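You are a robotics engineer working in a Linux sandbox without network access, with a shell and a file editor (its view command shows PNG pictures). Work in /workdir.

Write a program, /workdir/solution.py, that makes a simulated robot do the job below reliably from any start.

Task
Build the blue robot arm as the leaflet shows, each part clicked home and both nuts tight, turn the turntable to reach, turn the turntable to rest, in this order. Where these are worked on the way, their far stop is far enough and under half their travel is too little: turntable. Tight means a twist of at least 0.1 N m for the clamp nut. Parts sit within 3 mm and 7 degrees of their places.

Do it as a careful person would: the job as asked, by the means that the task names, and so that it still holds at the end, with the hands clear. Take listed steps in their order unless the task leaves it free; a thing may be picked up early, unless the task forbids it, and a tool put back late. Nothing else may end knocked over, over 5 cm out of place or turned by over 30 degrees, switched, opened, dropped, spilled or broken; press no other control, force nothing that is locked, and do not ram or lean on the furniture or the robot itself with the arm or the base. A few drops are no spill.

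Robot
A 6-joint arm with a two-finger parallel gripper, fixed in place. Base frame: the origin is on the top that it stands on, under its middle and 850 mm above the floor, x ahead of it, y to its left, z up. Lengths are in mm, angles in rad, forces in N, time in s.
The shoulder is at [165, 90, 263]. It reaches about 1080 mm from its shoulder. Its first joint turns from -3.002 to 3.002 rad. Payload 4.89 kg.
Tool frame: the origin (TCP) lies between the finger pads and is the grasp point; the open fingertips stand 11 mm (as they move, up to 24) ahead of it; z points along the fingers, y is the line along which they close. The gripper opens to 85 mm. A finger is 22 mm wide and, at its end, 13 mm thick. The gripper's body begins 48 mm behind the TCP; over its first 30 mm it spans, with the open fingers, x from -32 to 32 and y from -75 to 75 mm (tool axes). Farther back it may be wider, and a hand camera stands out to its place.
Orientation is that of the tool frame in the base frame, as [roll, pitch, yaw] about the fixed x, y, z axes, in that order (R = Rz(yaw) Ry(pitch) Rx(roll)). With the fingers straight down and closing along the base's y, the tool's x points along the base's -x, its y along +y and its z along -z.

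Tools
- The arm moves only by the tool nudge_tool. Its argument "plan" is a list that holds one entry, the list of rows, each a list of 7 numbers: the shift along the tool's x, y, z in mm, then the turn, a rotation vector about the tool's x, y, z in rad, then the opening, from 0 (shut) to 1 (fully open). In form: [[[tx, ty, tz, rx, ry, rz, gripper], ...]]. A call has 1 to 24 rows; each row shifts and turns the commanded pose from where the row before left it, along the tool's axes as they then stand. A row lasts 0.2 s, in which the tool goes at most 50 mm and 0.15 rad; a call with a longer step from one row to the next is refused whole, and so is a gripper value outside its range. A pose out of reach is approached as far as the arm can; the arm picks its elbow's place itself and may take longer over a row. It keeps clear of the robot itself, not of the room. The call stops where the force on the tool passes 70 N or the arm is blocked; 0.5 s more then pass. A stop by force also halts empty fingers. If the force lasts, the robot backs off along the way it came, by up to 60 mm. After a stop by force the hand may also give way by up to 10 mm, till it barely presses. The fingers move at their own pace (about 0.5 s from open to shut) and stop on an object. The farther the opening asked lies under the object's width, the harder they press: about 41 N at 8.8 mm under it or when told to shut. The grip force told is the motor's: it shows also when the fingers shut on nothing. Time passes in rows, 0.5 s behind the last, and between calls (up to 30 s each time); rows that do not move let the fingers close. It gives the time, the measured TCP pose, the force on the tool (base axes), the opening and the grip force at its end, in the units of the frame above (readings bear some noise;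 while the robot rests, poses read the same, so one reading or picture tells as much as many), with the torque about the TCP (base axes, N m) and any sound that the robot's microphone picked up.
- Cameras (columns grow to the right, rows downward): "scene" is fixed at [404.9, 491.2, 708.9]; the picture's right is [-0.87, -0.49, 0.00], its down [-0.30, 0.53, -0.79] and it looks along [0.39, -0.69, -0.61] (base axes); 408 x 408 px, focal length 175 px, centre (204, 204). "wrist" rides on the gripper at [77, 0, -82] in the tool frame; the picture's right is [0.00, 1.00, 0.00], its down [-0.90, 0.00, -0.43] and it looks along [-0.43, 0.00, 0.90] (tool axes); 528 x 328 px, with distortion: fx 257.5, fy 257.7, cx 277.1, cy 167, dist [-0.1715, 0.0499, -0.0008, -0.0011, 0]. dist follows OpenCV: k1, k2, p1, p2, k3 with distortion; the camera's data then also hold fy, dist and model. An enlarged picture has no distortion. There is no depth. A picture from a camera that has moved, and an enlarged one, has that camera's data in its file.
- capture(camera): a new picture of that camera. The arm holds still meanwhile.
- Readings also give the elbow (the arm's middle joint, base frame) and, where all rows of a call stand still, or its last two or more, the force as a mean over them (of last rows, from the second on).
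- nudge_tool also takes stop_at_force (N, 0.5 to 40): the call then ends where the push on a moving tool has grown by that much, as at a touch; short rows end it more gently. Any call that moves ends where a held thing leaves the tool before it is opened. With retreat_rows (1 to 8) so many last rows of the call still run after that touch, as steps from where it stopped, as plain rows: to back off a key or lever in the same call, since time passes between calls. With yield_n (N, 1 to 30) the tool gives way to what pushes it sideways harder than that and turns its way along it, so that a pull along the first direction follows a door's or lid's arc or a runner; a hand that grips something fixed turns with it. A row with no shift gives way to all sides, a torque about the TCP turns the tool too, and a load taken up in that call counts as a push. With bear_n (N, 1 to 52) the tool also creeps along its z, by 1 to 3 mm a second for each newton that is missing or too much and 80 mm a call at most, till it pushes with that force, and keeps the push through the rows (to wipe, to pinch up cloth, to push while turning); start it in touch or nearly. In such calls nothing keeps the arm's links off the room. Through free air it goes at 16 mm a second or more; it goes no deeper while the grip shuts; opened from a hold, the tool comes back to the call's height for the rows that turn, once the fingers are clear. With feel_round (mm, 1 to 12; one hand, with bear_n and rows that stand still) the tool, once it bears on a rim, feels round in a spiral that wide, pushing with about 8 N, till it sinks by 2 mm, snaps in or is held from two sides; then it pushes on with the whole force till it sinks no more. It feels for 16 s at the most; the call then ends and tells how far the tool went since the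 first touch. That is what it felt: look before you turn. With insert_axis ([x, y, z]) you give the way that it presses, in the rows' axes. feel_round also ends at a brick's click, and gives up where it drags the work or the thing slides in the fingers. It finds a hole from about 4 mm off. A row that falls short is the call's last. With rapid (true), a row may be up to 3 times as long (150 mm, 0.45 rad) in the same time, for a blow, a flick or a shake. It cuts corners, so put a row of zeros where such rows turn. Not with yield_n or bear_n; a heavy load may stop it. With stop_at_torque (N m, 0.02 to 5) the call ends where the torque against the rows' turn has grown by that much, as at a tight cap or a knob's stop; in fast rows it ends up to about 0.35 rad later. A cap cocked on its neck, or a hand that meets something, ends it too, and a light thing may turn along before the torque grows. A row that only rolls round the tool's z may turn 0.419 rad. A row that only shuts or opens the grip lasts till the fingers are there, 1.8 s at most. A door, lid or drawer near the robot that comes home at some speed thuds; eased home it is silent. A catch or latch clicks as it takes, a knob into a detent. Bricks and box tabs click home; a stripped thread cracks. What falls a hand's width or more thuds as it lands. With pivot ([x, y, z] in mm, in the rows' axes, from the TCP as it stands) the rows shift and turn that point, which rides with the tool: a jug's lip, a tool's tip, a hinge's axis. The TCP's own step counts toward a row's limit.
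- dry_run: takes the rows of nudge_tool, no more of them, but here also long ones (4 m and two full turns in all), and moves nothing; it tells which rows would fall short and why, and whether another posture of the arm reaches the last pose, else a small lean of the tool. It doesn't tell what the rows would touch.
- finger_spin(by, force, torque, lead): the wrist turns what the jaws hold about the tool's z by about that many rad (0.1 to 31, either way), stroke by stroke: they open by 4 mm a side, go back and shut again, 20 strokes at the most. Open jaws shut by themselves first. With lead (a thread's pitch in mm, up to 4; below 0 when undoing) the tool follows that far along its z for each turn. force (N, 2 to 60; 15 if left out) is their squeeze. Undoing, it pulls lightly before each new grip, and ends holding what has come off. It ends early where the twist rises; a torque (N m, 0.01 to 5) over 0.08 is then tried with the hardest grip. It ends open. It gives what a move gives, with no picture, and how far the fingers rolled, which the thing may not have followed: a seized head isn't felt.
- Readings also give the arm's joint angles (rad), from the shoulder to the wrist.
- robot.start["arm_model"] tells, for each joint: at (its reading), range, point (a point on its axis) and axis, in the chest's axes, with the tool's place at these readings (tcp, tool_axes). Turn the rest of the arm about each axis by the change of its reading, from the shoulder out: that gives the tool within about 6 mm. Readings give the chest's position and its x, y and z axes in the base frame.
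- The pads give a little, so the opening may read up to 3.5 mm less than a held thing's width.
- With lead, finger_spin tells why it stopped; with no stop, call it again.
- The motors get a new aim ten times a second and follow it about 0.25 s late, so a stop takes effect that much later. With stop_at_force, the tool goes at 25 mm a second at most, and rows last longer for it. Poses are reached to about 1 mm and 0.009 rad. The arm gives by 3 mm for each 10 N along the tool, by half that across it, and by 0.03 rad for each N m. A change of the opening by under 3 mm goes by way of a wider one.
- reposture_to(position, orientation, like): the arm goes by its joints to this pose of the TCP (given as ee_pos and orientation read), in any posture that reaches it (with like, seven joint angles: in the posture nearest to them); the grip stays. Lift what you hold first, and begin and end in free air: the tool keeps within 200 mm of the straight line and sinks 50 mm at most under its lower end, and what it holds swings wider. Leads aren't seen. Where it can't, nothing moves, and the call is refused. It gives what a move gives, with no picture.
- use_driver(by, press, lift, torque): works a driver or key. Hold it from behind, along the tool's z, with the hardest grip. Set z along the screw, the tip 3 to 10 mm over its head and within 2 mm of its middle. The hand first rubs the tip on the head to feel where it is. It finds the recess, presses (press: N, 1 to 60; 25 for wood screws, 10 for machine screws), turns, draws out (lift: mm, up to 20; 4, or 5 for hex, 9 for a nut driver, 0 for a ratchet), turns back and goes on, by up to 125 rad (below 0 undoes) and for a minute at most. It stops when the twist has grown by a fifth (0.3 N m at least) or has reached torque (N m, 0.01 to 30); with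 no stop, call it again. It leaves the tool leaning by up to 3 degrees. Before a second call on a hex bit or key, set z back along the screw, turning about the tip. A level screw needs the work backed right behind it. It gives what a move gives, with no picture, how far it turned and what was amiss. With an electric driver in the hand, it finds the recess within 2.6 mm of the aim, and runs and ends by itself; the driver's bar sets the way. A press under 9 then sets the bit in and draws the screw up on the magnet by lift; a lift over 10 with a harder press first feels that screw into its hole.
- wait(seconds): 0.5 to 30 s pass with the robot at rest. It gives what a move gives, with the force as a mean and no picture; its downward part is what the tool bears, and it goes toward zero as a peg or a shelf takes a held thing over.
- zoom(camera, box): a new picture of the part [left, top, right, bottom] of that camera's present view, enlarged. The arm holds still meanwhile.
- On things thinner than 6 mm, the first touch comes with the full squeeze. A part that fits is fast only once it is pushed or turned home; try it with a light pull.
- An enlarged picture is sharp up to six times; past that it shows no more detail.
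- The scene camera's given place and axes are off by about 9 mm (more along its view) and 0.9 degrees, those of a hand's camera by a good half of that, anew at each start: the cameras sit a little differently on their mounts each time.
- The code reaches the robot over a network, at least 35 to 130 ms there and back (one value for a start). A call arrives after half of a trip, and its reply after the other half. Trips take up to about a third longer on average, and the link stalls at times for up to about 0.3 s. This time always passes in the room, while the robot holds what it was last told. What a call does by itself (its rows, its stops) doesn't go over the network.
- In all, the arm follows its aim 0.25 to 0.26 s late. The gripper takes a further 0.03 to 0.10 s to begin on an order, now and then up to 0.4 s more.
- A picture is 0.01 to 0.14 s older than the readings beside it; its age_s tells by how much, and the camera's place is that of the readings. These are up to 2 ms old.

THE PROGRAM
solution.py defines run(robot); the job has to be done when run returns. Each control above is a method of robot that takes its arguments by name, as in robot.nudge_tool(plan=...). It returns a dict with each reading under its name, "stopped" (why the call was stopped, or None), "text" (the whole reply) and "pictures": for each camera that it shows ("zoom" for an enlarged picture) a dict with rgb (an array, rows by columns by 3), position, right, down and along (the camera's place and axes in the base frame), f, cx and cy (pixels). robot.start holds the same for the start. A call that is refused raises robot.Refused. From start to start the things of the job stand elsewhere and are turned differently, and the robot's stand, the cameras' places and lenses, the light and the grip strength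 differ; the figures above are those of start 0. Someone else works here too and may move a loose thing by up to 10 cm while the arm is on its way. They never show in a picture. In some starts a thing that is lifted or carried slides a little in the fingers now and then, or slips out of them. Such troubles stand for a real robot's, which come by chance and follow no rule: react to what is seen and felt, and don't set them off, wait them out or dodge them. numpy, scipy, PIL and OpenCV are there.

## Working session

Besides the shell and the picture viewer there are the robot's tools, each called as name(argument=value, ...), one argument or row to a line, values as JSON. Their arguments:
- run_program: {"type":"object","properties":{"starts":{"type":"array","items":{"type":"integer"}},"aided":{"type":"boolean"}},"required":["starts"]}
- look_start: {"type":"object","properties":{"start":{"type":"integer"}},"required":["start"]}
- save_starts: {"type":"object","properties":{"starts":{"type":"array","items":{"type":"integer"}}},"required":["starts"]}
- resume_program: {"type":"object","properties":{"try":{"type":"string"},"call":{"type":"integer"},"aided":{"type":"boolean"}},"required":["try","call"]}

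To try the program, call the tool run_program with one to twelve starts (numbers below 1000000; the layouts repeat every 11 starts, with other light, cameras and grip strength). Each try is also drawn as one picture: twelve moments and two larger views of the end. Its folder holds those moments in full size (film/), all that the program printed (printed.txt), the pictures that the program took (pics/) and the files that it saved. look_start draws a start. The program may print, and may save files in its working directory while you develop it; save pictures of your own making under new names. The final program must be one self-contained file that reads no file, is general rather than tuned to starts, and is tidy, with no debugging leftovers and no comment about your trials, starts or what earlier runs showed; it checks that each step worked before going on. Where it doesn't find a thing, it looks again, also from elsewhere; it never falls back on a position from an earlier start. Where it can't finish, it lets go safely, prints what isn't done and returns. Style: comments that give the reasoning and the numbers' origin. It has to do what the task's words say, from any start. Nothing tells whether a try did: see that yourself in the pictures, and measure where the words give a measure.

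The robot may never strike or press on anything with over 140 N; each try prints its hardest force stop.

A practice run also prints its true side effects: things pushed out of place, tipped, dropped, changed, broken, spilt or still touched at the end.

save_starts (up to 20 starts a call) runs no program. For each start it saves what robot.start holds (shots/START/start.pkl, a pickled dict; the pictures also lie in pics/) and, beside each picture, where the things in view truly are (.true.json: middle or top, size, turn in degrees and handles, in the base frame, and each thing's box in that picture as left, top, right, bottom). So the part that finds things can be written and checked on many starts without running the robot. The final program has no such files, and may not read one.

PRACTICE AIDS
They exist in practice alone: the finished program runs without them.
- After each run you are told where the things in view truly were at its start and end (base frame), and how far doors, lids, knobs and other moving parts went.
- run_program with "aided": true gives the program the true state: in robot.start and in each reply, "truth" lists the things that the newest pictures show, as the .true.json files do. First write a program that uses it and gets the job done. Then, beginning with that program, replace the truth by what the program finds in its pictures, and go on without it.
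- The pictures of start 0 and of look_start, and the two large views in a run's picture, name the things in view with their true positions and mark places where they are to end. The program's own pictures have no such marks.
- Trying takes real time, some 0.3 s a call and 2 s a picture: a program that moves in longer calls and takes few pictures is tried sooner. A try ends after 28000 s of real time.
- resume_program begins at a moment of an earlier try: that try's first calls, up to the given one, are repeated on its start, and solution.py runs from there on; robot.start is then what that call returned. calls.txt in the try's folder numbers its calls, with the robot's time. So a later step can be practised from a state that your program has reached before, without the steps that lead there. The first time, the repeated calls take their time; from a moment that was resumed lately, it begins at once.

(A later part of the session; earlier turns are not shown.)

```bash
cd /workdir; cat src/a_head.py src/b_solid.py src/c_vision.py
```

```text
"""Builds the kit's robot arm as its leaflet shows, then turns it to REACH and back to REST.

Lengths are in mm, angles in rad, forces in N. A pose is a 4 x 4 matrix.
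"""
import itertools

import cv2
import numpy as np
from scipy.spatial import ConvexHull
from scipy.spatial.transform import Rotation

X, Y, Z = np.eye(3)


# ---------------------------------------------------------------- poses

def unit(v):
    v = np.asarray(v, float)
    return v / np.maximum(np.linalg.norm(v, axis=-1, keepdims=True), 1e-12)


def pose(position=(0, 0, 0), turn=(0, 0, 0)):
    """A pose from a position and a rotation vector or matrix."""
    T = np.eye(4)
    turn = np.asarray(turn, float)
    T[:3, :3] = turn if turn.ndim == 2 else cv2.Rodrigues(turn)[0]
    T[:3, 3] = position
    return T


def axes(z, x):
    """The rotation matrix with this z axis whose x axis is nearest to x."""
    z = unit(z)
    x = unit(x - z * np.dot(x, z))
    return np.column_stack([x, np.cross(z, x), z])


def inv(T):
    return pose(-T[:3, :3].T @ T[:3, 3], T[:3, :3].T)


def apply(T, points):
    return np.asarray(points, float) @ T[:3, :3].T + T[:3, 3]


def rotvec(R):
    return Rotation.from_matrix(R[:3, :3]).as_rotvec()


def shifted(T, by):
    return pose(by) @ T


def about(point, turn):
    """The motion that turns things about this point."""
    return pose(point, turn) @ pose(-np.asarray(point, float))


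def gap(A, B, point=(0, 0, 0)):
    """How far two poses of a thing are apart, at this point of it: (mm, rad)."""
    return np.linalg.norm(apply(A, point) - apply(B, point)), np.linalg.norm(rotvec(inv(A) @ B))


def angle(a, b):
    return np.arccos(np.clip(np.dot(unit(a), unit(b)), -1, 1))


def heading(v):
    return np.arctan2(v[1], v[0])


def wrap(a):
    return (a + np.pi) % (2 * np.pi) - np.pi


def level(a):
    """The level unit vector with this heading."""
    return np.array([np.cos(a), np.sin(a), 0.0])


# ---------------------------------------------------------------- solids

COLOURS = ["blue", "green", "red", "purple", "orange", "brass", "black", "white", "grey", "wood", "hole", "hand"]


class Piece:
    """A convex piece of a solid: its corners, colour and the radius that its edges are rounded by.

    A piece of colour "hole" stands for the mouth of a bore: it is seen, but cannot be touched.
    """

    def __init__(self, corners, colour, radius=0.3):
        self.corners, self.colour, self.radius = np.array(corners, float), colour, radius

    def moved(self, T):
        return Piece(apply(T, self.corners), self.colour, self.radius)

    def faces_and_edges(self):
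        hull = ConvexHull(self.corners)
        planes = hull.equations
        edges = []
        for i, (simplex, neighbours) in enumerate(zip(hull.simplices, hull.neighbors)):
            for k, j in enumerate(neighbours):
                if j > i and planes[i, :3] @ planes[j, :3] < 0.9999:
                    edges.append((*np.delete(simplex, k), planes[i, :3], planes[j, :3]))
        first = np.unique(planes.round(4) + 0.0, axis=0, return_index=True)[1]
        return planes[first], edges, self.corners[hull.simplices]


def box(x, y, z, colour, radius=0.3):
    return Piece(list(itertools.product(x, y, z)), colour, radius)


def prism(outline, span, colour, axis=2, radius=0.3):
    """An outline in the two other axes, drawn out over span along this axis."""
    return Piece([np.insert(np.array(p, float), axis, h) for p in outline for h in span], colour, radius)


def cylinder(centre, r, span, colour, axis=2, radius=0.2, sides=20):
    a = np.arange(sides) * 2 * np.pi / sides
    r = r * 2 / (1 + np.cos(np.pi / sides))       # the polygon straddles the circle
    return prism(np.add(centre, r * np.column_stack([np.cos(a), np.sin(a)])), span, colour, axis, radius)


def tenon(x, y, z, colour, chamfer=1.5, rise=2.5):
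    """A box whose top is chamfered all round."""
    top = [(x[0] + chamfer, x[1] - chamfer), (y[0] + chamfer, y[1] - chamfer), (z[1],)]
    return Piece(list(itertools.product(x, y, (z[0], z[1] - rise))) + list(itertools.product(*top)), colour)


def wall(axis, inner, outer, span, z, colour, lead=(1.3, 2.0)):
    """A pocket's wall between inner and outer along this level axis, its inner top edge cut off as a lead-in."""
    step = np.sign(outer - inner) * lead[0]
    section = [(inner, z[0]), (outer, z[0]), (outer, z[1]), (inner + step, z[1]), (inner, z[1] - lead[1])]
    return prism(section, span, colour, 1 - axis, radius=0.2)


class Solid:
    """A union of convex pieces, with points along its edges (to see it by) and on its skin (to touch it by)."""

    def __init__(self, pieces, spacing=1.5):
        self.pieces = pieces
        planes, rows, triangles = [], [], []
        for k, piece in enumerate(pieces):
            faces, edges, facets = piece.faces_and_edges()
            planes.append(faces)
            if piece.colour != "hole":
                triangles.extend(facets)
            for i, j, n1, n2 in edges:
                a, b = piece.corners[i], piece.corners[j]
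                length = np.linalg.norm(b - a)
                count = max(1, int(length / spacing))
                for t in (np.arange(count) + 0.5) / count:
                    rows.append([*(a + t * (b - a)), *(b - a) / length, *n1, *n2, piece.radius, k, i, j, t])
        self.starts = np.cumsum([0] + [len(p) for p in planes[:-1]])
        self.planes = np.vstack(planes).astype(np.float32)
        self.owner = np.repeat(np.arange(len(pieces)), [len(p) for p in planes])
        self.colours = np.array([COLOURS.index(p.colour) for p in pieces])
        self.corners = np.vstack([p.corners for p in pieces])
        self.low, self.high = self.corners.min(0), self.corners.max(0)
        self.centre = (self.low + self.high) / 2
        self.reach = np.linalg.norm(self.corners - self.centre, axis=1).max()
        rows = np.array(rows)
        self.edges = rows[self.distance(rows[:, :3]) > -0.05]
        self.triangles = np.array(triangles)
        self._skin = None

    @property
    def skin(self):
        """Points about 2 mm apart all over the surface."""
        if self._skin is None:
            points = []
            for a, b, c in self.triangles:
                n = int(max(np.linalg.norm(b - a), np.linalg.norm(c - a), np.linalg.norm(c - b)) / 2) + 1
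                u, v = np.nonzero(np.add.outer(np.arange(n + 1), np.arange(n + 1)) <= n)
                points.append(a + np.outer(u / n, b - a) + np.outer(v / n, c - a))
            points = np.vstack(points)
            points = points[np.unique(np.floor(points / 1.5 + 0.123), axis=0, return_index=True)[1]]
            points = np.vstack([points[self.distance(points) > -0.05], self.corners])
            self._skin = points
        return self._skin

    def distance(self, points):
        """From the surface, below 0 inside; near edges it is a little less than the true one."""
        heights = np.asarray(points, np.float32) @ self.planes[:, :3].T + self.planes[:, 3]
        return np.maximum.reduceat(heights, self.starts, axis=1).min(1)

    def cast(self, origin, rays, shrink=0.0):
        """Where unit rays from origin first meet the solid: their length (inf for a miss) and the face's number."""
        height = (self.planes[:, :3] @ origin + self.planes[:, 3] + shrink).astype(np.float32)
        slope = self.planes[:, :3] @ rays.T.astype(np.float32)
        slope[slope == 0] = 1e-9
        t = -height[:, None] / slope
        entering = np.where(slope < 0, t, np.float32(0))
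        enter = np.maximum.reduceat(entering, self.starts)
        leave = np.minimum.reduceat(np.where(slope < 0, np.float32(np.inf), t), self.starts)
        enter[(enter > leave) | (enter <= 0)] = np.inf
        length = enter.min(0)
        face = np.argmax((entering == length) & (self.owner[:, None] == enter.argmin(0)), axis=0)
        return length, face


# ---------------------------------------------------------------- pictures

# Middle hue and its half width (degrees), then the saturations between which the colour becomes sure.
HUES = {"blue": (229, 17, 0.18, 0.5), "green": (163, 28, 0.15, 0.45), "red": (1, 11, 0.35, 0.65),
        "purple": (270, 22, 0.15, 0.45), "orange": (25, 12, 0.62, 0.85), "brass": (40, 11, 0.66, 0.85),
        "wood": (33, 14, 0.15, 0.3)}


def ramp(x, zero, one):
    return np.clip((x - zero) / (one - zero), 0, 1)


def colour_maps(rgb):
    """For each pixel of a white-balanced picture (the bench reads 1), how well it goes with each of COLOURS."""
    hue, saturation, value = cv2.split(cv2.cvtColor(rgb + np.float32(0.01), cv2.COLOR_RGB2HSV))
    maps = np.ones(rgb.shape[:2] + (len(COLOURS),), np.float32)
    for name, (middle, width, pale, strong) in HUES.items():
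        off = np.abs((hue - middle + 180) % 360 - 180)
        maps[..., COLOURS.index(name)] = (ramp(off, 1.5 * width, 0.8 * width) * ramp(saturation, pale, strong)
                                          * ramp(value, 0.02, 0.05))
    plain = ramp(saturation, 0.5, 0.3)
    maps[..., COLOURS.index("black")] = np.maximum(ramp(value, 0.3, 0.12), 0.3 * plain)
    maps[..., COLOURS.index("white")] = plain * ramp(value, 0.08, 0.25)
    maps[..., COLOURS.index("grey")] = np.maximum(plain, 0.3)
    return maps


class View:
    """An enlarged picture (these have no distortion) with its camera's pose."""

    def __init__(self, picture, mount, white, frame=np.eye(4)):
        self.rgb = picture["rgb"].astype(np.float32) / np.asarray(white, np.float32)
        self.f = picture["f"]
        self.centre = np.array([picture["cx"], picture["cy"]]) - 0.5      # a pixel's middle is at its number
        self.centre_pixel = np.array(self.rgb.shape[1::-1]) / 2
        told = pose(picture["position"], axes(picture["along"], np.asarray(picture["right"], float)))
        self.told = inv(frame) @ told
        self.mount = mount
        self.hand = None              # (solid, pose) of the fingers, which hide a part of the picture
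        self.levels = {}

    @property
    def camera(self):
        return self.told @ self.mount

    def project(self, points):
        local = apply(inv(self.camera), points)
        return self.centre + self.f * local[..., :2] / local[..., 2:], local[..., 2]

    def rays(self, pixels):
        flat = (np.asarray(pixels, float) - self.centre) / self.f
        return unit(np.concatenate([flat, np.ones_like(flat[..., :1])], -1)) @ self.camera[:3, :3].T

    def on_plane(self, pixels, z):
        rays, origin = self.rays(pixels), self.camera[:3, 3]
        return origin + rays * (z - origin[2]) / rays[..., 2:]

    def inside(self, pixels, margin=0):
        return np.all((pixels >= margin) & (pixels <= np.array(self.rgb.shape[1::-1]) - 1 - margin), axis=-1)

    def scale(self, point):
        """Pixels for each mm at this point."""
        return self.f / self.project(point)[1]

    def blurred(self, step):
        """Tones and colour maps, smoothed for reading at every step-th pixel."""
        if step not in self.levels:
            soft = cv2.GaussianBlur(self.rgb, (0, 0), 0.7 * step)
            self.levels[step] = np.sqrt(soft + np.float32(0.02)), colour_maps(soft)
        return self.levels[step]


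def sample(image, pixels):
    pixels = pixels.astype(np.float32)
    return cv2.remap(image, pixels[..., 0], pixels[..., 1], cv2.INTER_LINEAR, borderMode=cv2.BORDER_REPLICATE)


def lookup(maps, pixels, channel):
    u = np.clip(np.rint(pixels[..., 0]).astype(int), 0, maps.shape[1] - 1)
    v = np.clip(np.rint(pixels[..., 1]).astype(int), 0, maps.shape[0] - 1)
    return maps[v, u, channel]


# ---------------------------------------------------------------- fitting solids to pictures

def hidden(points, origin, blockers):
    """Which of these points lie behind one of the (solid, pose) pairs, seen from origin."""
    mask = np.zeros(len(points), bool)
    rays, far = unit(points - origin), np.linalg.norm(points - origin, axis=1)
    for solid, T in blockers:
        middle = apply(T, solid.centre) - origin
        near = np.flatnonzero(~mask & ((rays @ middle) ** 2 >= middle @ middle - solid.reach ** 2))
        if len(near):
            mask[near] = solid.cast(apply(inv(T), origin), rays[near] @ T[:3, :3])[0] < far[near] - 1.5
    return mask


def outline(solid, origin, most=500, aside=0.5):
    """The edge points of a solid that show from origin, all in the solid's own frame.

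    Returns their numbers, places, the directions across them and the colours on their two sides
    (-1 where the background shows).
    """
    e = solid.edges
    look = unit(e[:, :3] - origin)
    facing1, facing2 = (look * e[:, 6:9]).sum(1) < 0, (look * e[:, 9:12]).sum(1) < 0
    bend = (e[:, 6:9] * e[:, 9:12]).sum(1)
    rim = facing1 != facing2
    end_on = np.abs((look * e[:, 3:6]).sum(1)) > 0.95
    index = np.flatnonzero((rim | (facing1 & (bend < 0.9))) & ~end_on)
    if len(index) > most:
        index = index[np.linspace(0, len(index) - 1, most).astype(int)]
    e, look, rim, bend = e[index], look[index], rim[index], bend[index]
    outward = e[:, 6:9] + e[:, 9:12]
    across = unit(np.cross(e[:, 3:6], look))
    across *= np.where((across * outward).sum(1) < 0, -1, 1)[:, None]
    # A rounded edge shows where the sight line grazes it, or, seen from the front, at its crest.
    points = e[:, :3] + e[:, 12:13] * (np.where(rim[:, None], across, unit(outward)) - outward / (1 + bend[:, None]))
    far = np.linalg.norm(e[:, :3] - origin, axis=1)
    free = solid.cast(origin, look, shrink=0.05)[0] > far - 0.3
    index, points, across, far, corner = index[free], points[free], across[free], far[free], e[free, :3]
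    colours, normals = [], []
    for sign in (-1, 1):
        length, face = solid.cast(origin, unit(corner + sign * aside * across - origin))
        colours.append(np.where(np.isfinite(length), solid.colours[solid.owner[face]], -1))
        normals.append(solid.planes[face, :3])
    shows = (colours[0] != colours[1]) | ((colours[0] >= 0) & ((normals[0] * normals[1]).sum(1) < 0.9))
    return index[shows], points[shows], across[shows], np.column_stack(colours)[shows]


class Edges:
    """A solid's edge points in one view, each with the likeliest picture edges found across it."""

    def __init__(self, solid, T, view, reach, blockers, most):
        origin = view.camera[:3, 3]
        index, points, across, colours = outline(solid, apply(inv(T), origin), most)
        world = apply(T, points)
        pixels, depth = view.project(world)
        keep = view.inside(pixels, 3) & (depth > 20)
        keep[keep] = ~hidden(world[keep], origin, list(blockers) + ([view.hand] if view.hand else []))
        self.view, self.index, self.points, self.colours = view, index[keep], points[keep], colours[keep]
        pixels, world = pixels[keep], world[keep]
        along = unit(view.project(world + 0.1 * solid.edges[self.index, 3:6] @ T[:3, :3].T)[0] - pixels)
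        normal = along[:, ::-1] * [1, -1]
        side = view.project(world + 0.1 * across[keep] @ T[:3, :3].T)[0] - pixels
        self.normal = normal * np.where((normal * side).sum(1) < 0, -1, 1)[:, None]
        self.scale = view.scale(apply(T, solid.centre))
        self.found = self.worth = np.zeros((0, 4))
        if len(pixels):
            self.search(pixels, along, reach)

    def search(self, pixels, along, reach):
        step = int(np.clip(2 ** np.floor(np.log2(reach * self.scale / 8)), 1, 4))
        half = int(reach * self.scale / step) + 4
        tones, maps = self.view.blurred(step)
        line = pixels[:, None] + step * np.arange(-half, half + 1)[:, None] * self.normal[:, None]
        profile = sum(sample(tones, line + k * step * along[:, None]) for k in (-2, 0, 2)) / 3
        slope = np.linalg.norm(profile[:, 2:] - profile[:, :-2], axis=2)
        before, here, after = slope[:, :-2], slope[:, 1:-1], slope[:, 2:]
        worth = np.where((here >= before) & (here > after), here ** 2 / (here ** 2 + 0.035 ** 2), 0)
        # The colours on both sides have to be the solid's; a background is anything but the same colour.
        inner, outer = self.colours[:, :1], self.colours[:, 1:]
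        own = np.where(inner < 0, outer, inner)
        distinct = own <= COLOURS.index("black")
        for colour, beside in ((inner, line[:, :-4]), (outer, line[:, 4:])):
            match = lookup(maps, beside, np.where(colour < 0, own, colour))
            worth = worth * np.where(colour >= 0, 0.1 + 0.9 * match, 1 - 0.75 * distinct * match)
        worth = worth * self.view.inside(line[:, 2:-2], 1)
        best = np.argsort(-worth, axis=1)[:, :4]
        before, here, after, self.worth = (np.take_along_axis(a, best, 1) for a in (before, here, after, worth))
        fraction = np.clip(0.5 * (after - before) / np.maximum(2 * here - before - after, 1e-6), -0.5, 0.5)
        self.found = (pixels * self.normal).sum(1)[:, None] + step * (best + 2 - half + fraction)

    def misses(self, T):
        """From each edge point to its candidates, in mm at the solid's distance."""
        return (self.found - (self.view.project(apply(T, self.points))[0] * self.normal).sum(1)[:, None]) / self.scale

    def pulls(self, T, spread):
        """For each point: its expected miss, its weight, and how a shift of the point would change the miss."""
        miss = self.misses(T)
        spread = np.hypot(spread, 0.6 / self.scale)
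        chance = self.worth * np.exp(-0.5 * (miss / spread) ** 2)
        total = chance.sum(1)
        camera = self.view.camera
        local = apply(inv(camera), apply(T, self.points))
        lever = np.column_stack([self.normal, -(self.normal * local[:, :2]).sum(1) / local[:, 2]])
        lever *= self.view.f / self.scale / local[:, 2:]
        weight = total / (total + 0.15) / spread ** 2
        return (chance * miss).sum(1) / (total + 1e-9), weight, lever @ camera[:3, :3].T

    def support(self, T):
        """For each point, from 0 to 1: whether the picture has a fitting edge right there."""
        spread = np.hypot(0.3, 0.8 / self.scale)
        return (self.worth * np.exp(-0.5 * (self.misses(T) / spread) ** 2)).max(1, initial=0)


def twisted(T, twist, point):
    return pose(twist[:3]) @ about(point, twist[3:]) @ T


SPREADS = np.array([0.5, 0.5, 0.35, 0.35, 0.25, 0.25, 0.18, 0.18])      # shares of the reach, narrowing step by step
ALIKE = 0.2                                                             # neighbouring points err alike: five count as one


def fit(solid, T, views, reaches=(4, 2, 1), blockers=(), loose=(20, 20, 20, 1, 1, 1), prior=None, most=400):
    """Moves a solid till its edges lie on the pictures' edges. Returns its pose and the share of edges borne out.

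    loose tells how far the pose may be from the prior (at first the given pose): mm along and rad about the axes.
    """
    prior = T if prior is None else prior
    stiffness = np.diag(1 / np.square(loose))
    for reach in reaches:
        found = [Edges(solid, T, view, reach, blockers, most) for view in views]
        for spread in reach * SPREADS:
            middle = apply(T, solid.centre)
            off = np.r_[apply(prior, solid.centre) - middle, rotvec(prior @ inv(T))]
            A, b = stiffness.copy(), stiffness @ off
            for edges in found:
                miss, weight, lever = edges.pulls(T, spread)
                J = np.hstack([lever, np.cross(apply(T, edges.points) - middle, lever)])
                A += ALIKE * J.T @ (J * weight[:, None])
                b += ALIKE * J.T @ (weight * miss)
            T = twisted(T, np.linalg.solve(A, b), middle)
    support = np.concatenate([edges.support(T) for edges in found])
    return T, support.sum() / max(len(support), 40)


def calibrate(solid, T, views):
    """Finds the camera's true pose in its told one, from views all round a solid that stands on the bench.

    The views' common mount is changed in place. Returns the solid's pose and the share of edges borne out.
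    """
    mount = views[0].mount
    stiffness = 1 / np.square([6, 6, 12, 0.02, 0.02, 0.02, 50, 50, 1])      # the told pose's errors; the solid is free
    alone = [fit(solid, T, [view], (12, 6, 3, 1.5), loose=(9, 9, 9, 0.015, 0.015, 0.05)) for view in views]
    for reach in (0, 3, 1.5, 1):
        poses = [T] * len(views) if reach else [P for P, _ in alone]
        found = [Edges(solid, P, view, reach or 1.5, (), 700) for P, view in zip(poses, views)]
        for spread in (reach or 12) * SPREADS:
            A, b = np.diag(stiffness), -stiffness * np.r_[mount[:3, 3], rotvec(mount), np.zeros(3)]
            for edges in found:
                miss, weight, lever = edges.pulls(T, spread)
                points, camera = apply(T, edges.points), edges.view.camera
                J = np.hstack([-lever @ camera[:3, :3], -np.cross(points - camera[:3, 3], lever) @ camera[:3, :3],
                               lever[:, :2], np.cross(points - T[:3, 3], lever)[:, 2:]])
                A += ALIKE * J.T @ (J * weight[:, None])
                b += ALIKE * J.T @ (weight * miss)
            step = np.linalg.solve(A, b)
            mount[:] = mount @ pose(step[:3], step[3:6])
            T = twisted(T, np.r_[step[6:8], 0, 0, 0, step[8]], T[:3, 3])
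    return T, np.concatenate([edges.support(T) for edges in found]).mean()


# ---------------------------------------------------------------- searching pictures for solids

BINS = 8          # directions of edges that are told apart
WINDOW = 18       # how far round a seed is searched, in a sketch's pixels


class Sketch:
    """A view brought down to about one pixel for each grain (mm): its edges by direction, and its colours."""

    def __init__(self, view, grain):
        self.view, self.grain = view, grain
        self.shrink = min(1.0, 1 / (grain * view.scale(view.on_plane(view.centre_pixel, 0))))
        soft = cv2.GaussianBlur(view.rgb, (0, 0), 0.5 / self.shrink)
        small = cv2.resize(soft, None, fx=self.shrink, fy=self.shrink, interpolation=cv2.INTER_LINEAR)
        tones = np.sqrt(small + np.float32(0.02))
        du, dv = (cv2.Sobel(tones, -1, *order) / 4 for order in ((1, 0), (0, 1)))
        self.tensor = uu, uv, vv = (du * du).sum(2), (du * dv).sum(2), (dv * dv).sum(2)
        self.strength = uu + vv + 0.04 ** 2
        layers = [cv2.dilate(np.maximum((np.cos(a) * (uu - vv) + 2 * np.sin(a) * uv) / self.strength, 0).astype(np.float32),
                             np.ones((3, 3))) for a in 2 * np.pi * np.arange(BINS) / BINS]
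        self.colours = colour_maps(small)
        layers = [cv2.blur(layer, (2, 2)) for layer in layers] + list(np.moveaxis(self.colours, 2, 0))
        # Beyond the picture's border all that can be said is "perhaps".
        self.border = 6 * WINDOW
        padded = np.pad(layers, [(0, 0), (self.border,) * 2, (self.border,) * 2], constant_values=0.3)
        self.windows = np.lib.stride_tricks.sliding_window_view(padded, (2 * WINDOW + 1,) * 2, (1, 2))

    def pixels(self, points):
        return (self.view.project(points)[0] + 0.5) * self.shrink - 0.5

    def rays_end(self, pixels, z):
        return self.view.on_plane((np.asarray(pixels, float) + 0.5) / self.shrink - 0.5, z)

    def blobs(self, colour, area):
        """Seeds on the patches of this colour that may hold a thing which shows about area (mm2) of it."""
        mask = cv2.morphologyEx(np.uint8(self.colours[..., COLOURS.index(colour)] > 0.5), cv2.MORPH_CLOSE, np.ones((3, 3)))
        count, labels, stats, _ = cv2.connectedComponentsWithStats(mask)
        seeds = []
        for k in range(1, count):
            share = stats[k, cv2.CC_STAT_AREA] * self.grain ** 2 / area
            if 0.2 < share < 8:
                spots = np.argwhere(labels == k)[:, ::-1]
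                # A patch that is too large may be several things that touch: its ends are tried too.
                offsets = spots - spots.mean(0)
                along = offsets @ np.linalg.eigh(offsets.T @ offsets)[1][:, 1]
                shares = np.array_split(spots[np.argsort(along)], int(share + 0.6)) if share > 1.4 else []
                seeds += [part.mean(0) for part in [spots] + shares]
        return seeds

    def corners(self, known, count):
        """Seeds where edges of all directions meet, away from the known (solid, pose) pairs."""
        free = np.ones(self.strength.shape, np.uint8)
        for solid, T in known:
            for piece in solid.pieces:
                if self.view.project(apply(T, piece.corners))[1].min() > 20:
                    cv2.fillConvexPoly(free, cv2.convexHull(np.int32(self.pixels(apply(T, piece.corners)))), 0)
        free = cv2.erode(free, np.ones((5, 5)))
        uu, uv, vv = (cv2.GaussianBlur(t * free / self.strength, (0, 0), 10) for t in self.tensor)
        busy = uu + vv - np.hypot(uu - vv, 2 * uv)
        peaks = np.argwhere((busy == cv2.dilate(busy, np.ones((WINDOW, WINDOW)))) & (busy > 0.02))
        return [peak[::-1] for peak in peaks[np.argsort(-busy[tuple(peaks.T)])][:count]]

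    def match(self, solid, T):
        """How well the solid fits at best, if it is shifted a little from this pose, and the pose so shifted."""
        origin = self.view.camera[:3, 3]
        index, points, across, colours = outline(solid, apply(inv(T), origin), 140, 1.5)
        points, across = apply(T, points), across @ T[:3, :3].T
        here = self.pixels(points)
        du, dv = (self.pixels(points + solid.edges[index, 3:6] @ T[:3, :3].T) - here).T
        direction = np.rint(np.arctan2(du, -dv) * BINS / np.pi).astype(int) % BINS

        def mean(layer, pixels):
            u, v = np.clip(np.rint(pixels).astype(int) + self.border - WINDOW, 0, np.subtract(self.windows.shape[2:0:-1], 1)).T
            return self.windows[layer, v, u].sum(0) / max(len(u), 1)

        beside = np.stack([self.pixels(points + side * max(1.5, self.grain) * across) for side in (-1, 1)], 1)
        own, known = colours.max(1), colours >= 0
        rim = ~known[:, 1] & (own >= 0) & (own <= COLOURS.index("black"))
        score = (mean(direction, here) * (0.25 + 0.75 * mean(BINS + colours[known], beside[known]))
                 * (1 - 0.6 * mean(BINS + own[rim], 2 * beside[rim, 1] - here[rim])))
        v, u = np.unravel_index(score.argmax(), score.shape)
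        middle = apply(T, solid.centre)
        return score[v, u], shifted(T, self.rays_end(self.pixels(middle) + (u - WINDOW, v - WINDOW), middle[2]) - middle)
```

```bash
cd /workdir; cat src/d_kit.py
```

```text
# ---------------------------------------------------------------- the kit
# All sizes are measured on the kit itself. Each part is drawn as it sits in the leaflet: z up, the servo horns
# facing -y, the arm pointing along -x, and the origin at its foot (under its socket, if it has one).

SIDES = (-1, 1)
BOARD = (225, 88, 8)      # the plywood parts board: half its length and width, and its thickness
DECK = 68.5               # the turntable's top
STUD = (34.0, 16.1)       # the studs stand at plus and minus this x
POST_TOP = 88.4           # the clamp bar lies on the posts under the studs


def span(half, middle=0.0):
    return middle - half, middle + half


def pocket(middle, inner, outer, z, colour):
    """Four walls round a pocket, from their inner and outer half sizes."""
    x, y = middle
    return ([wall(0, x + s * inner[0], x + s * outer[0], span(outer[1], y), z, colour) for s in SIDES]
            + [wall(1, y + s * inner[1], y + s * outer[1], span(inner[0], x), z, colour) for s in SIDES])


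def cradle(x, inner, outer, back, slot, front, z):
    """A servo's seat: a back wall, and side walls with a slot for its lugs."""
    return ([wall(1, *back, span(inner, x), z, "blue")]
            + [wall(0, x + s * inner, x + s * outer, y, z, "blue")
               for s in SIDES for y in ((slot[1], back[1]), (front, slot[0]))])


def socket(colour):
    """The block that goes over a 16 x 6 mm tenon."""
    return [box(span(11.9), span(6.9), (0, 21.9), colour, 0.5), box(span(9), span(4), (-0.05, 1), "hole", 0)]


def servo(colour, half, height, lugs, label, shaft, shoulder):
    """A lying servo with its lugs, its label and its white horn, whose tenon points up from shoulder."""
    x, y = shaft
    return [box(span(half[0]), span(half[1]), (0, height), colour, 0.7),
            box(span(lugs[0]), span(1.15, lugs[1]), (1.1, height - 1.2), colour, 0.4),
            box(span(label[0]), span(4.15, label[1]), (height - 1, height + 0.05), "white", 0),
            cylinder((x, height / 2), 5.5, (-half[1] - 2, -half[1]), colour, 1, sides=12),
            cylinder((x, height / 2), 7, span(3.9, y), "white", 1, sides=16),
            box(span(11, x), span(3.9, y), (height / 2 + 0.2, shoulder), "white", 0.7),
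            tenon(span(8.05, x), span(3.05, y), (shoulder, shoulder + 17.4), "white")]


def claw_finger(colour, side):
    """side is 1 for the finger at the front, which bends out towards -y, and -1 for its mirror image."""
    def mirrored(points):
        return [(x, side * y) for x, y in points]

    return ([box((4.2 * s, 7.9 * s), span(7.9), (0, 11.9), colour) for s in SIDES]
            + [box(span(4.2), (4.2 * s, 7.9 * s), (0, 11.9), colour) for s in SIDES]
            + [prism(mirrored([(-7, 2.8), (-7, -7.7), (-30, -18.2), (-33.2, -10.2)]), (0, 10.1), colour, radius=0.5),
               prism(mirrored([(-30.7, -14.8), (-32.7, -17.9), (-58, -3.3), (-58, 4.8), (-50.3, 4.8)]),
                     (0, 10.1), colour, radius=0.5),
               box((-57.8, -49.3), (4.8 * side, 5.9 * side), (0.5, 9.6), "black", 0),
               box(span(6), (7.9 * side, 10.5 * side), (0, 5), colour)])


def base_pieces():
    screws = [cylinder((x, 55.4 * s), 2.6, (8, 9.4), "grey", radius=0, sides=10) for x in (-89.4, 121.2) for s in SIDES]
    return ([box((-99.6, 131.6), span(65.8), (0, 9), "white", 1), cylinder((0, 0), 47.8, (9, 62), "white", sides=28),
             box(span(28, 97.6), span(19.8, -22.1), (9, 12), "black"),
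             box(span(19.3, 98), span(2.2, -9), (12, 21), "black"), box(span(14.3, 98), span(2.2, -35), (12, 21), "black")]
            + [cylinder((98.2 + 12 * s, 31.9), 2.7, (8, 9.1), "brass", radius=0, sides=12) for s in SIDES]
            + pocket((98.2, 31.9), (26.6, 15.5), (30, 18.8), (9, 17.9), "white") + screws)


def turntable_pieces():
    return ([cylinder((0, 0), 47.7, (63.1, DECK), "blue", sides=48),
             prism([(-47.8, 0), (-37.8, 5.3), (-37.8, -5.3)], (DECK - 1, DECK + 0.05), "white", radius=0)]
            + cradle(0, 20.5, 24, (27.5, 31), (-2.4, 1.2), -10.8, (DECK, 78.7))
            + [cylinder((s * STUD[0], STUD[1]), 6.45, (DECK, POST_TOP), "blue", radius=0.6) for s in SIDES]
            + [cylinder((s * STUD[0], STUD[1]), 2.55, (POST_TOP, 102.8), "grey", radius=0.6, sides=12) for s in SIDES])


SHAPES = {
    "base": base_pieces(),
    "turntable": turntable_pieces(),
    "parts board": [box(span(BOARD[0]), span(BOARD[1]), (0, BOARD[2]), "wood")]
    + [tenon(span(8, x), span(3, y), (BOARD[2], 23.6), "grey") for x, y in ((-178.3, 38.1), (-92.2, -62))],
    "battery pack": [box(span(25.85), span(14.85), (0, 21.7), "orange", 1.5),
                     box((19.6, 22), span(14.95), (-0.1, 21.8), "black", 1.5)],
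    "control board": [box(span(27), span(17.9), (8, 9.5), "black", 0), box((15.1, 28.9), span(5.95), (9.5, 19.7), "grey", 0.4),
                      box(span(17), span(0.4, 13), (0, 8), "hand", 0), box(span(12), span(0.4, -13), (0, 8), "hand", 0)]
    + [cylinder((-20, 4.5 * s), 3.2, (9.5, 16.5), "grey", sides=12) for s in SIDES],
    "shoulder servo": servo("black", (19.75, 18.35), 20.2, (26.85, -8.75), (15.1, 13.8), (-10, -27.85), 20.8),
    "clamp bar": [box(span(42.9), span(7.95), (0, 7.8), "blue")]
    + [cylinder((s * STUD[0], 0), 3.1, (-0.05, 7.85), "hole", radius=0, sides=16) for s in SIDES],
    "clamp nut": [cylinder((0, 0), 8.35, (3.8, 12.8), "brass", radius=0.4), cylinder((0, 0), 5.4, (0, 3.8), "brass", sides=16),
                  cylinder((0, 0), 2.8, (-0.05, 12.85), "hole", radius=0, sides=12)],
    "upper arm": socket("blue") + cradle(-11.5, 16.4, 19.9, (28.9, 32.5), (7.2, 10.2), -0.9, (101.1, 109))
    + [prism([(-11.9, 21.9), (11.9, 21.9), (3.3, 96.1), (-26.7, 96.1)], span(3.9), "blue", 1),
       prism([(-2.5, 21.9), (2.5, 21.9), (-9, 96.1), (-14, 96.1)], (3.9, 7), "blue", 1),
       prism([(7, 71), (7, 96.1), (27.9, 96.1)], span(3, -11.6), "blue", 0),
       box(span(19.9, -11.5), (-3.8, 32.5), (96.1, 101.1), "blue", 0.6)],
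    "elbow servo": servo("purple", (15.65, 14.8), 17, (22.85, -5), (12.1, 10.55), (-7.95, -24.25), 17.5),
    "servo clip": [box(span(24.1), span(6.95), (22, 26), "white", 0.5)]
    + [box((20.5 * s, 24.2 * s), span(6.95), (0, 22), "white") for s in SIDES],
    "forearm": socket("green") + [box((-101, 0), span(2.9), (0.4, 21.8), "green", 0.5),
                                  box(span(10.8, -101), span(6.9), (0.3, 21.8), "green", 0.7),
                                  tenon(span(8, -101), span(2.95), (21.8, 39.3), "green")],
    "claw plate": socket("blue") + pocket((-26.05, 0), (6.4, 11.9), (9.5, 15), (4.4, 12.7), "blue")
    + [box((-40, -11.9), span(13), (0, 4.4), "blue", 0.7), box((-63.7, -40), span(24.8), (0, 4.4), "blue", 1)]
    + [tenon(span(4, -53.05), span(4, 12 * s), (4.4, 19.9), "blue", rise=2) for s in SIDES],
    "claw servo": [box(span(5.95), span(11.35), (0, 21.3), "red", 0.6), box(span(5.95), span(16), (15.2, 17.6), "red", 0.4),
                   cylinder((0, -5.55), 5.4, (21.3, 26), "red", radius=0.5, sides=16),
                   cylinder((0, -5.55), 5.15, (26, 29.4), "white", radius=0.5, sides=16),
                   cylinder((0, 1.4), 2.8, (21.3, 25), "red", radius=0.6, sides=12)],
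    "green claw finger": claw_finger("green", 1),
    "blue claw finger": claw_finger("blue", -1),
}
SOLIDS = {name: Solid(pieces) for name, pieces in SHAPES.items()}


def resting_attitudes(solid, weight_at, symmetries):
    """The rotations in which a solid lies still on a level surface (so that a tilt of 7 degrees does not tip it)."""
    hull = ConvexHull(solid.corners)
    downs = []
    for plane in hull.equations[np.argsort(-hull.equations @ np.r_[weight_at, 1])]:
        down, height = plane[:3], -plane @ np.r_[weight_at, 1]
        if any(angle(S[:3, :3] @ down, other) < 0.2 for other in downs for S in symmetries):
            continue
        feet = solid.corners[solid.corners @ down + plane[3] > -0.3]
        flat = (feet - weight_at) @ axes(down, np.eye(3)[np.abs(down).argmin()])[:, :2]
        if -ConvexHull(flat, qhull_options="QJ").equations[:, 2].max() > 0.12 * height:
            downs.append(down)
    return [axes(-down, np.eye(3)[np.abs(down).argmin()]).T for down in downs]


class Part:
    """One of the kit's parts, with where it belongs and what is known of it now.

    It sits at seat in the frame of its carrier, and goes in by depth. Each of its grips is a block of it
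    that the pads may squeeze: (x span, y span, z span, the axis that they close along[, a turn about z]).
    """

    def __init__(self, name, colour, carrier, seat, depth, grips, symmetries=(), shape=None):
        self.name, self.colour, self.carrier, self.seat, self.depth = name, colour, carrier, pose(seat), depth
        self.grips, self.symmetries = grips, [np.eye(4), *symmetries]
        self.solid = solid = SOLIDS[shape or name]
        grid = np.stack(np.meshgrid(*(np.arange(a + 0.7, b, 1.5) for a, b in zip(solid.low, solid.high))), -1).reshape(-1, 3)
        self.weight_at = grid[solid.distance(grid) < 0].mean(0)
        self.rests = resting_attitudes(solid, self.weight_at, self.symmetries)
        self.T = None                 # where it was last seen; None while that isn't known
        self.seated = False

    @property
    def middle(self):
        return apply(self.T, self.solid.centre)


def kit():
    """The parts, in the order of the leaflet's steps."""
    def nut(name, side):
        return Part(name, "brass", "clamp bar", (side * STUD[0], 0, 7.8), 7, [(span(2), span(8.35), (3.8, 12.8), 1)],
                    [pose(turn=Z * k * np.pi / 10) for k in range(1, 20)], "clamp nut")

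    def finger(colour, side):
        return Part(colour + " claw finger", colour, "claw plate", (-53.05, -12 * side, 4.4), 16,
                    [((-32, -10), span(4.6, 0.5 * side), (0, 10.1), 1, 0.44 * side), ((-30, -7), span(9, -9 * side), (0, 10.1), 2)])

    half_turns = [about((0, 0, 3.9), np.pi * axis) for axis in (Z, X, Y)]
    return [
        Part("battery pack", "orange", "base", (98.2, 31.9, 9.8), 9,
             [(span(24), span(14.85), (1.5, 20.2), 1), (span(25.85), span(13), (1.5, 20.2), 0), (span(24), span(13), (0, 21.7), 2)]),
        Part("control board", "black", "base", (98, -22, 15.8), 6,
             [(span(26), span(17.9), (6.5, 9.5), 1), ((15.5, 28.5), span(5.95), (9.5, 19.7), 1)]),
        Part("shoulder servo", "black", "turntable", (0, 8.2, DECK + 0.4), 10,
             [(span(19), span(18.35), (0.7, 19.5), 1), (span(19.75), (-7, 17.6), (0.7, 19.5), 0), (span(19), span(17.6), (0, 20.2), 2)]),
        Part("clamp bar", "blue", "turntable", (0, STUD[1], POST_TOP + 0.4), 15,
             [(span(40), span(7.95), (0, 7.8), 1), (span(28), span(7.9), (0, 7.8), 2)], half_turns),
        nut("left clamp nut", -1),
        nut("right clamp nut", 1),
        Part("upper arm", "blue", "shoulder servo", (-10, -27.85, 21.4), 18,
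             [(span(19.9, -11.5), (-1, 32), (96.5, 108), 0), (span(11.9), span(6.5), (0.5, 21.5), 0),
              (span(11.5), span(6.9), (0.5, 21.5), 1)]),
        Part("elbow servo", "purple", "upper arm", (-11.5, 13.7, 101.1), 8,
             [(span(15.65), (-3.5, 14), (0.7, 16.3), 0), (span(15), span(14.8), (0.7, 16.3), 1), (span(15), span(14), (0, 17), 2)]),
        Part("servo clip", "white", "upper arm", (-11.5, 22, 96), 22,
             [(span(24.2), span(6.9), (8, 25.5), 0), (span(23), span(6.95), (22, 26), 1)], [pose(turn=np.pi * Z)]),
        Part("forearm", "green", "elbow servo", (-7.95, -24.25, 17.9), 18,
             [(span(11.4), span(6.9), (0.5, 21.4), 1), ((-89, -13), span(2.9), (1, 21.3), 1),
              (span(8, -101), span(2.9), (22, 36.8), 0), ((-89, -13), span(2.5), (0.4, 21.8), 2)]),
        Part("claw plate", "blue", "forearm", (-101, 0, 22), 18,
             [(span(11.4), span(6.9), (0.5, 21.4), 1), ((-63, -41), span(24.8), (0.5, 4), 1), (span(9, -26), span(15), (4.4, 12.7), 1)]),
        Part("claw servo", "red", "claw plate", (-26.05, 0, 4.4), 9,
             [(span(5.5), span(16), (15.2, 17.6), 1), (span(5.95), span(11), (0.6, 20.7), 0)]),
        finger("green", 1),
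        finger("blue", -1),
    ]
```

```bash
cd /workdir; cat src/e_arm.py src/f_bench.py
```

```text
# ---------------------------------------------------------------- the robot
# Link lengths and ranges are those of robot.start["arm_model"]; the hand's sizes are those given for it.

FIRST_AXIS = np.array([60.0, 0.0, 263.0])       # where the first joint's axis meets the shoulder's
UPPER, LOWER, SIDE, WRIST, TOOL = 425.0, 392.0, 134.0, 100.0, 242.0
STRETCH = UPPER + LOWER - 5                     # the elbow stays a little bent, or it moves badly
ROLL = 2.97                                     # the last joint ends at 3.05
FULL = 85.0                                     # the widest opening
CAMERA = pose((77.0, 0.0, -81.3), axes((-0.43, 0.0, 0.903), Y))


def wrist_of(position, z):
    """For a TCP and a tool axis: the wrist's middle, and the arm plane's outward and sideways directions."""
    middle = position - TOOL * z
    d = middle - FIRST_AXIS
    turn = heading(d) - np.arcsin(min(1.0, SIDE / np.hypot(d[0], d[1])))
    return middle, level(turn), level(turn + np.pi / 2)


def roll_of(T):
    """The last joint's angle at a tool pose."""
    z = T[:3, 2]
    zero = unit(np.cross(wrist_of(T[:3, 3], z)[2], z))
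    return np.arctan2(z @ np.cross(zero, T[:3, 0]), zero @ T[:3, 0])


def tool_pose(position, z, roll):
    z = unit(z)
    zero = np.cross(wrist_of(position, z)[2], z)
    return pose(position, axes(z, zero)) @ pose(turn=Z * roll)


def links(T):
    """Points down the middle of the wrist and the lower arm at a tool pose, or None if it is out of reach."""
    z = T[:3, 2]
    middle, outward, sideways = wrist_of(T[:3, 3], z)
    link = middle - WRIST * unit(np.cross(z, sideways))
    r, h = (link - FIRST_AXIS) @ outward, link[2] - FIRST_AXIS[2]
    d = np.hypot(r, h)
    if not 200 < d < STRETCH or r < 120 or abs(z @ sideways) > 0.93 or abs(roll_of(T)) > ROLL:
        return None
    lean = np.arctan2(r, h) - np.arccos((UPPER ** 2 + d ** 2 - LOWER ** 2) / (2 * UPPER * d))
    elbow = FIRST_AXIS + UPPER * (np.sin(lean) * outward + np.cos(lean) * Z)
    end = link - SIDE * sideways
    return np.array([T[:3, 3] - 150 * z, middle, link, end, 0.7 * end + 0.3 * elbow, 0.4 * end + 0.6 * elbow])


def fingertip(width):
    """How far the fingertips stand ahead of the TCP: they swing on 57.5 mm links, from 11 mm (open) to 24."""
    return np.sqrt(57.5 ** 2 - (width / 2 - 5.7) ** 2) - 33.3


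def hand_boxes(width):
    """The hand as boxes in the tool frame, as rows of lower and upper corners: first the fingers, then the body."""
    tip, w = fingertip(width), width / 2
    half = [[-11, w, tip - 38, 11, w + 7, tip],                       # pad
            [-8, w + 7, tip - 38, 8, w + 13.5, tip - 1],              # finger
            [-14, w + 2, tip - 58, 14, w + 17, tip - 33],             # its joint
            [-9, w + 15, tip - 60, 9, w + 33, tip - 42],              # its heel
            [-20, 5, -85, 20, w + 10, tip - 52],                      # its link
            [-14, 55, -95, 14, 77, -32]]                              # the outer coupler
    other = [[a, -e, c, d, -b, f] for a, b, c, d, e, f in half]
    body = [[-32, -75, -100, 32, 75, -48], [-45, -45, -160, 45, 45, -70], [-65, -20, -150, -40, 20, -85],
            [40, -20, -125, 105, 20, -68]]                            # the last is the camera on its bracket
    return np.array([b for pair in zip(half, other) for b in pair] + body, float).reshape(-1, 2, 3)


def hand_solid(width):
    """The fingers, as far as they hide things from the hand's camera."""
    return Solid([box(*b.T, "hand") for b in hand_boxes(width)[:10]], spacing=50)


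class Stuck(Exception):
    """A step did not work out; the message says what was seen or felt."""


class Robot:
    """The robot's calls, in terms of poses."""

    def __init__(self, robot):
        self.robot = robot
        self.aim = FULL                   # the opening that is asked for
        self.mount = np.eye(4)            # the camera's true pose in its told one
        self.white = np.full(3, 200.0)    # how the white bench reads in the hand's camera
        self.heard = []
        self.note(robot.start)
        self.lens = robot.start["pictures"]["wrist"]

    def note(self, reply):
        self.reply = reply
        self.T = pose(reply["ee_pos"], Rotation.from_euler("xyz", reply["orientation"]).as_matrix())
        self.width = reply["width"]
        self.force = np.array(reply["wrist_force"], float)
        self.torque = np.array(reply["ft_torque"], float)
        self.stopped = reply["stopped"]
        return reply

    def call(self, name, **arguments):
        return self.note(getattr(self.robot, name)(**arguments))

    def send(self, poses, start=None, **options):
        """One call whose rows go through these tool poses."""
        rows, last = [], self.T if start is None else start
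        for T in poses:
            step = inv(last) @ T
            rows.append([*map(float, step[:3, 3]), *map(float, rotvec(step)), float(np.clip(self.aim / FULL, 0, 1))])
            last = T
        return self.call("nudge_tool", plan=[rows], **options)

    @staticmethod
    def between(A, B, step=45.0, turn=0.13):
        """Poses from A to B: straight for the TCP, and rolling the way that the last joint allows."""
        far, tilt = np.linalg.norm(B[:3, 3] - A[:3, 3]), angle(A[:3, 2], B[:3, 2])
        first, last = roll_of(A), roll_of(B)
        count = max(1, int(max(far / step, np.hypot(tilt, last - first) / turn)))
        while True:
            poses = [tool_pose(A[:3, 3] + t * (B[:3, 3] - A[:3, 3]), A[:3, 2] + t * (B[:3, 2] - A[:3, 2]),
                               first + t * (last - first)) for t in np.arange(1, count + 1) / count]
            gaps = np.array([gap(P, Q) for P, Q in zip([A] + poses, poses)])
            if np.all(gaps <= (step, turn)):
                return poses
            count += 1

    def follow(self, poses, **options):
        """Goes through the poses; tells whether it got to the end without a stop."""
        for i in range(0, len(poses), 24):
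            self.send(poses[i:i + 24], **options)
            if self.stopped:
                return False
        return True

    def move(self, *goals, step=45.0, turn=0.13, **options):
        poses = []
        for A, B in zip((self.T,) + goals, goals):
            poses += self.between(A, B, step, turn)
        return self.follow(poses, **options)

    def settle(self, goal, point=(0, 0, 0), within=(0.3, 0.004)):
        """A pose is reached to about 1 mm only, but it is read to 0.1 mm: corrects till this point is on it."""
        for _ in range(5):
            if np.all(np.less(gap(self.T, goal, point), within)):
                break
            if not self.move(goal):
                break
        return gap(self.T, goal, point)

    def open(self, width):
        self.aim = width
        self.send([self.T])

    def look(self, point, size, frame=np.eye(4)):
        """An enlarged picture about size mm high with this point in its middle, as far as the camera sees it."""
        lens = self.lens
        local = apply(inv(self.T @ CAMERA @ self.mount), point)
        flat = local[:2] / local[2]
        r2 = min(flat @ flat, 1.5)
        middle = np.array([lens["cx"], lens["cy"]]) + lens["f"] * flat * (1 + lens["dist"][0] * r2 + lens["dist"][1] * r2 ** 2)
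        whole = np.array(lens["rgb"].shape[1::-1], float)
        half = whole / 2 * np.clip(size * lens["f"] / local[2] / whole[1], 1 / 6, 1)
        middle = np.clip(middle, half, whole - half)
        picture = self.robot.zoom(camera="wrist", box=[float(v) for v in (*(middle - half), *(middle + half))])
        view = View(picture["pictures"]["zoom"], self.mount, self.white, frame)
        view.hand = hand_solid(self.width), inv(frame) @ self.T
        return view


# ---------------------------------------------------------------- the bench

SURE, FAIR = 0.5, 0.3         # shares of a part's edges borne out: a part that is there shows 0.4 to 0.8, a wrong guess less


class Bench:
    """What is known of the things on the bench."""

    def __init__(self):
        self.base = self.turntable = self.board = None
        self.parts = kit()

    def named(self, name):
        return next(part for part in self.parts if part.name == name)

    def things(self, but=()):
        """(solid, pose) of all that has been found, but for these parts."""
        fixed = zip(("base", "turntable", "parts board"), (self.base, self.turntable, self.board))
        return ([(SOLIDS[name], T) for name, T in fixed if T is not None]
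                + [(part.solid, part.T) for part in self.parts if part.T is not None and part not in but])

    def ground(self, points):
        """The height of what a loose part would lie on at these points."""
        x, y, _ = np.moveaxis(apply(inv(self.base), points), -1, 0)
        height = np.where(np.hypot(x, y) < 47.7, DECK, np.where((abs(x - 16) < 115.6) & (abs(y) < 65.8), 9.0, 0.0))
        if self.board is not None:
            height = np.maximum(height, BOARD[2] * np.all(abs(apply(inv(self.board), points)[..., :2]) < BOARD[:2], -1))
        return height

    def laid(self, part, R, middle):
        """The pose of a part so turned, lying flat under this point."""
        T = pose(middle, R) @ pose(-part.solid.centre)
        return shifted(T, Z * (self.ground(middle) - apply(T, part.solid.corners)[:, 2].min()))

    def tipped(self, part, T):
        """The pose that a part sinks into from here: over an edge it tilts till its weight is lowest."""
        skin = part.solid.skin[::2]
        for step in (0.2, 0.07, 0.025):
            poses = [about(apply(T, part.weight_at), (a * step, b * step, 0)) @ T
                     for a, b in itertools.product((0, -1, 1, -2, 2), repeat=2)]
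            points = np.array([apply(P, skin) for P in poses])
            lifts = (self.ground(points) - points[..., 2]).max(1)
            T = shifted(poses[lifts.argmin()], Z * lifts.min())
        return T

    def guesses(self, part, sketch, seed, rests):
        """The best matches round a seed, for these attitudes and all headings."""
        found = []
        for R in rests:
            alike = sum(abs(R[2] @ S[:3, :3] @ R[2] - 1) < 0.01 for S in part.symmetries)
            count = int(2 * np.pi * part.solid.reach / 4.5 / alike) + 1
            middle = sketch.rays_end(seed, 15)
            middle = sketch.rays_end(seed, apply(self.laid(part, R, middle), part.solid.centre)[2])
            for k in range(count):
                found.append(sketch.match(part.solid, self.laid(part, pose(turn=Z * 2 * np.pi * k / count / alike)[:3, :3] @ R, middle)))
        return found

    def judge(self, part, guesses, views):
        """Fits the best few distinct guesses to all views; returns the best pose and its share of edges borne out."""
        blockers, tried, best = self.things(but=[part]), [], (None, 0.0)
        for score, T in sorted(guesses, key=lambda guess: -guess[0]):
            if len(tried) == 5 or (tried and score < 0.7 * tried[0][0]):
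                break
            if any(np.all(np.less(gap(T, other, part.solid.centre), (12, 0.4))) for _, other in tried):
                continue
            tried.append((score, T))
            middle = apply(T, part.solid.centre)
            seeing = [view for view in views if view.inside(view.project(middle)[0], -10)]
            tipped = self.tipped(part, T)
            for start in [T, tipped] if max(gap(T, tipped, part.solid.centre) / np.array([1.5, 0.04])) > 1 else [T]:
                P, support = fit(part.solid, start, seeing, (6, 3, 1.5), blockers, (8, 8, 4, 0.1, 0.1, 0.2), most=250)
                if support > best[1] and not self.taken(apply(P, part.solid.skin[::5]), part):
                    best = P, support
        return best

    def taken(self, points, part):
        """Whether a good share of these points lies inside other things."""
        inside = points[:, 2] < -2
        for solid, T in self.things(but=[part]):
            if np.linalg.norm(apply(T, solid.centre) - points.mean(0)) < solid.reach + 70:
                inside |= solid.distance(apply(inv(T), points)) < -0.5
        return inside.mean() > 0.12

    def seeds(self, part, sketches, by_colour):
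        """(sketch, seed) pairs where the part may lie; of seeds at one spot, that nearest to a picture's middle."""
        found = []
        for sketch in sketches:
            area = np.prod(np.sort(part.solid.high - part.solid.low)[1:]) * 0.6
            for seed in sketch.blobs(part.colour, area) if by_colour else sketch.corners(self.things(but=[part]), 6):
                found.append((np.linalg.norm(seed / sketch.shrink - sketch.view.centre_pixel), sketch, seed, sketch.rays_end(seed, 15)))
        kept = []
        for _, sketch, seed, spot in sorted(found, key=lambda entry: entry[0]):
            others = [other for other in self.parts if other.T is not None and other is not part]
            if (all(np.linalg.norm(spot - other) > 14 for _, _, other in kept)
                    and all(other.solid.distance(apply(inv(other.T), [spot]))[0] > 4 for other in others)):
                kept.append((sketch, seed, spot))
        return [entry[:2] for entry in kept]

    def search(self, parts, views):
        """Looks for these parts in the views: the large ones first, and first as they usually lie and by their colour."""
        sketches = [Sketch(view, 1.0) for view in views]
        best = {part: 0.0 for part in parts}
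        for usual, by_colour in ((True, True), (True, False), (False, True), (False, False)):
            for part in sorted(parts, key=lambda part: -part.solid.reach):
                if best[part] >= SURE or (by_colour and part.colour == "white"):
                    continue
                rests = [R for k, R in enumerate(part.rests) if usual == (k == 0 or R[2, 2] > 0.95)]
                guesses = [guess for sketch, seed in self.seeds(part, sketches, by_colour)
                           for guess in self.guesses(part, sketch, seed, rests)]
                T, support = self.judge(part, guesses, views)
                LOG(part.name, usual, by_colour, len(guesses), round(max([0] + [g[0] for g in guesses]), 2), round(support, 2))
                if support > max(best[part] * 1.1, FAIR):
                    part.T, best[part] = T, support
        return best
```

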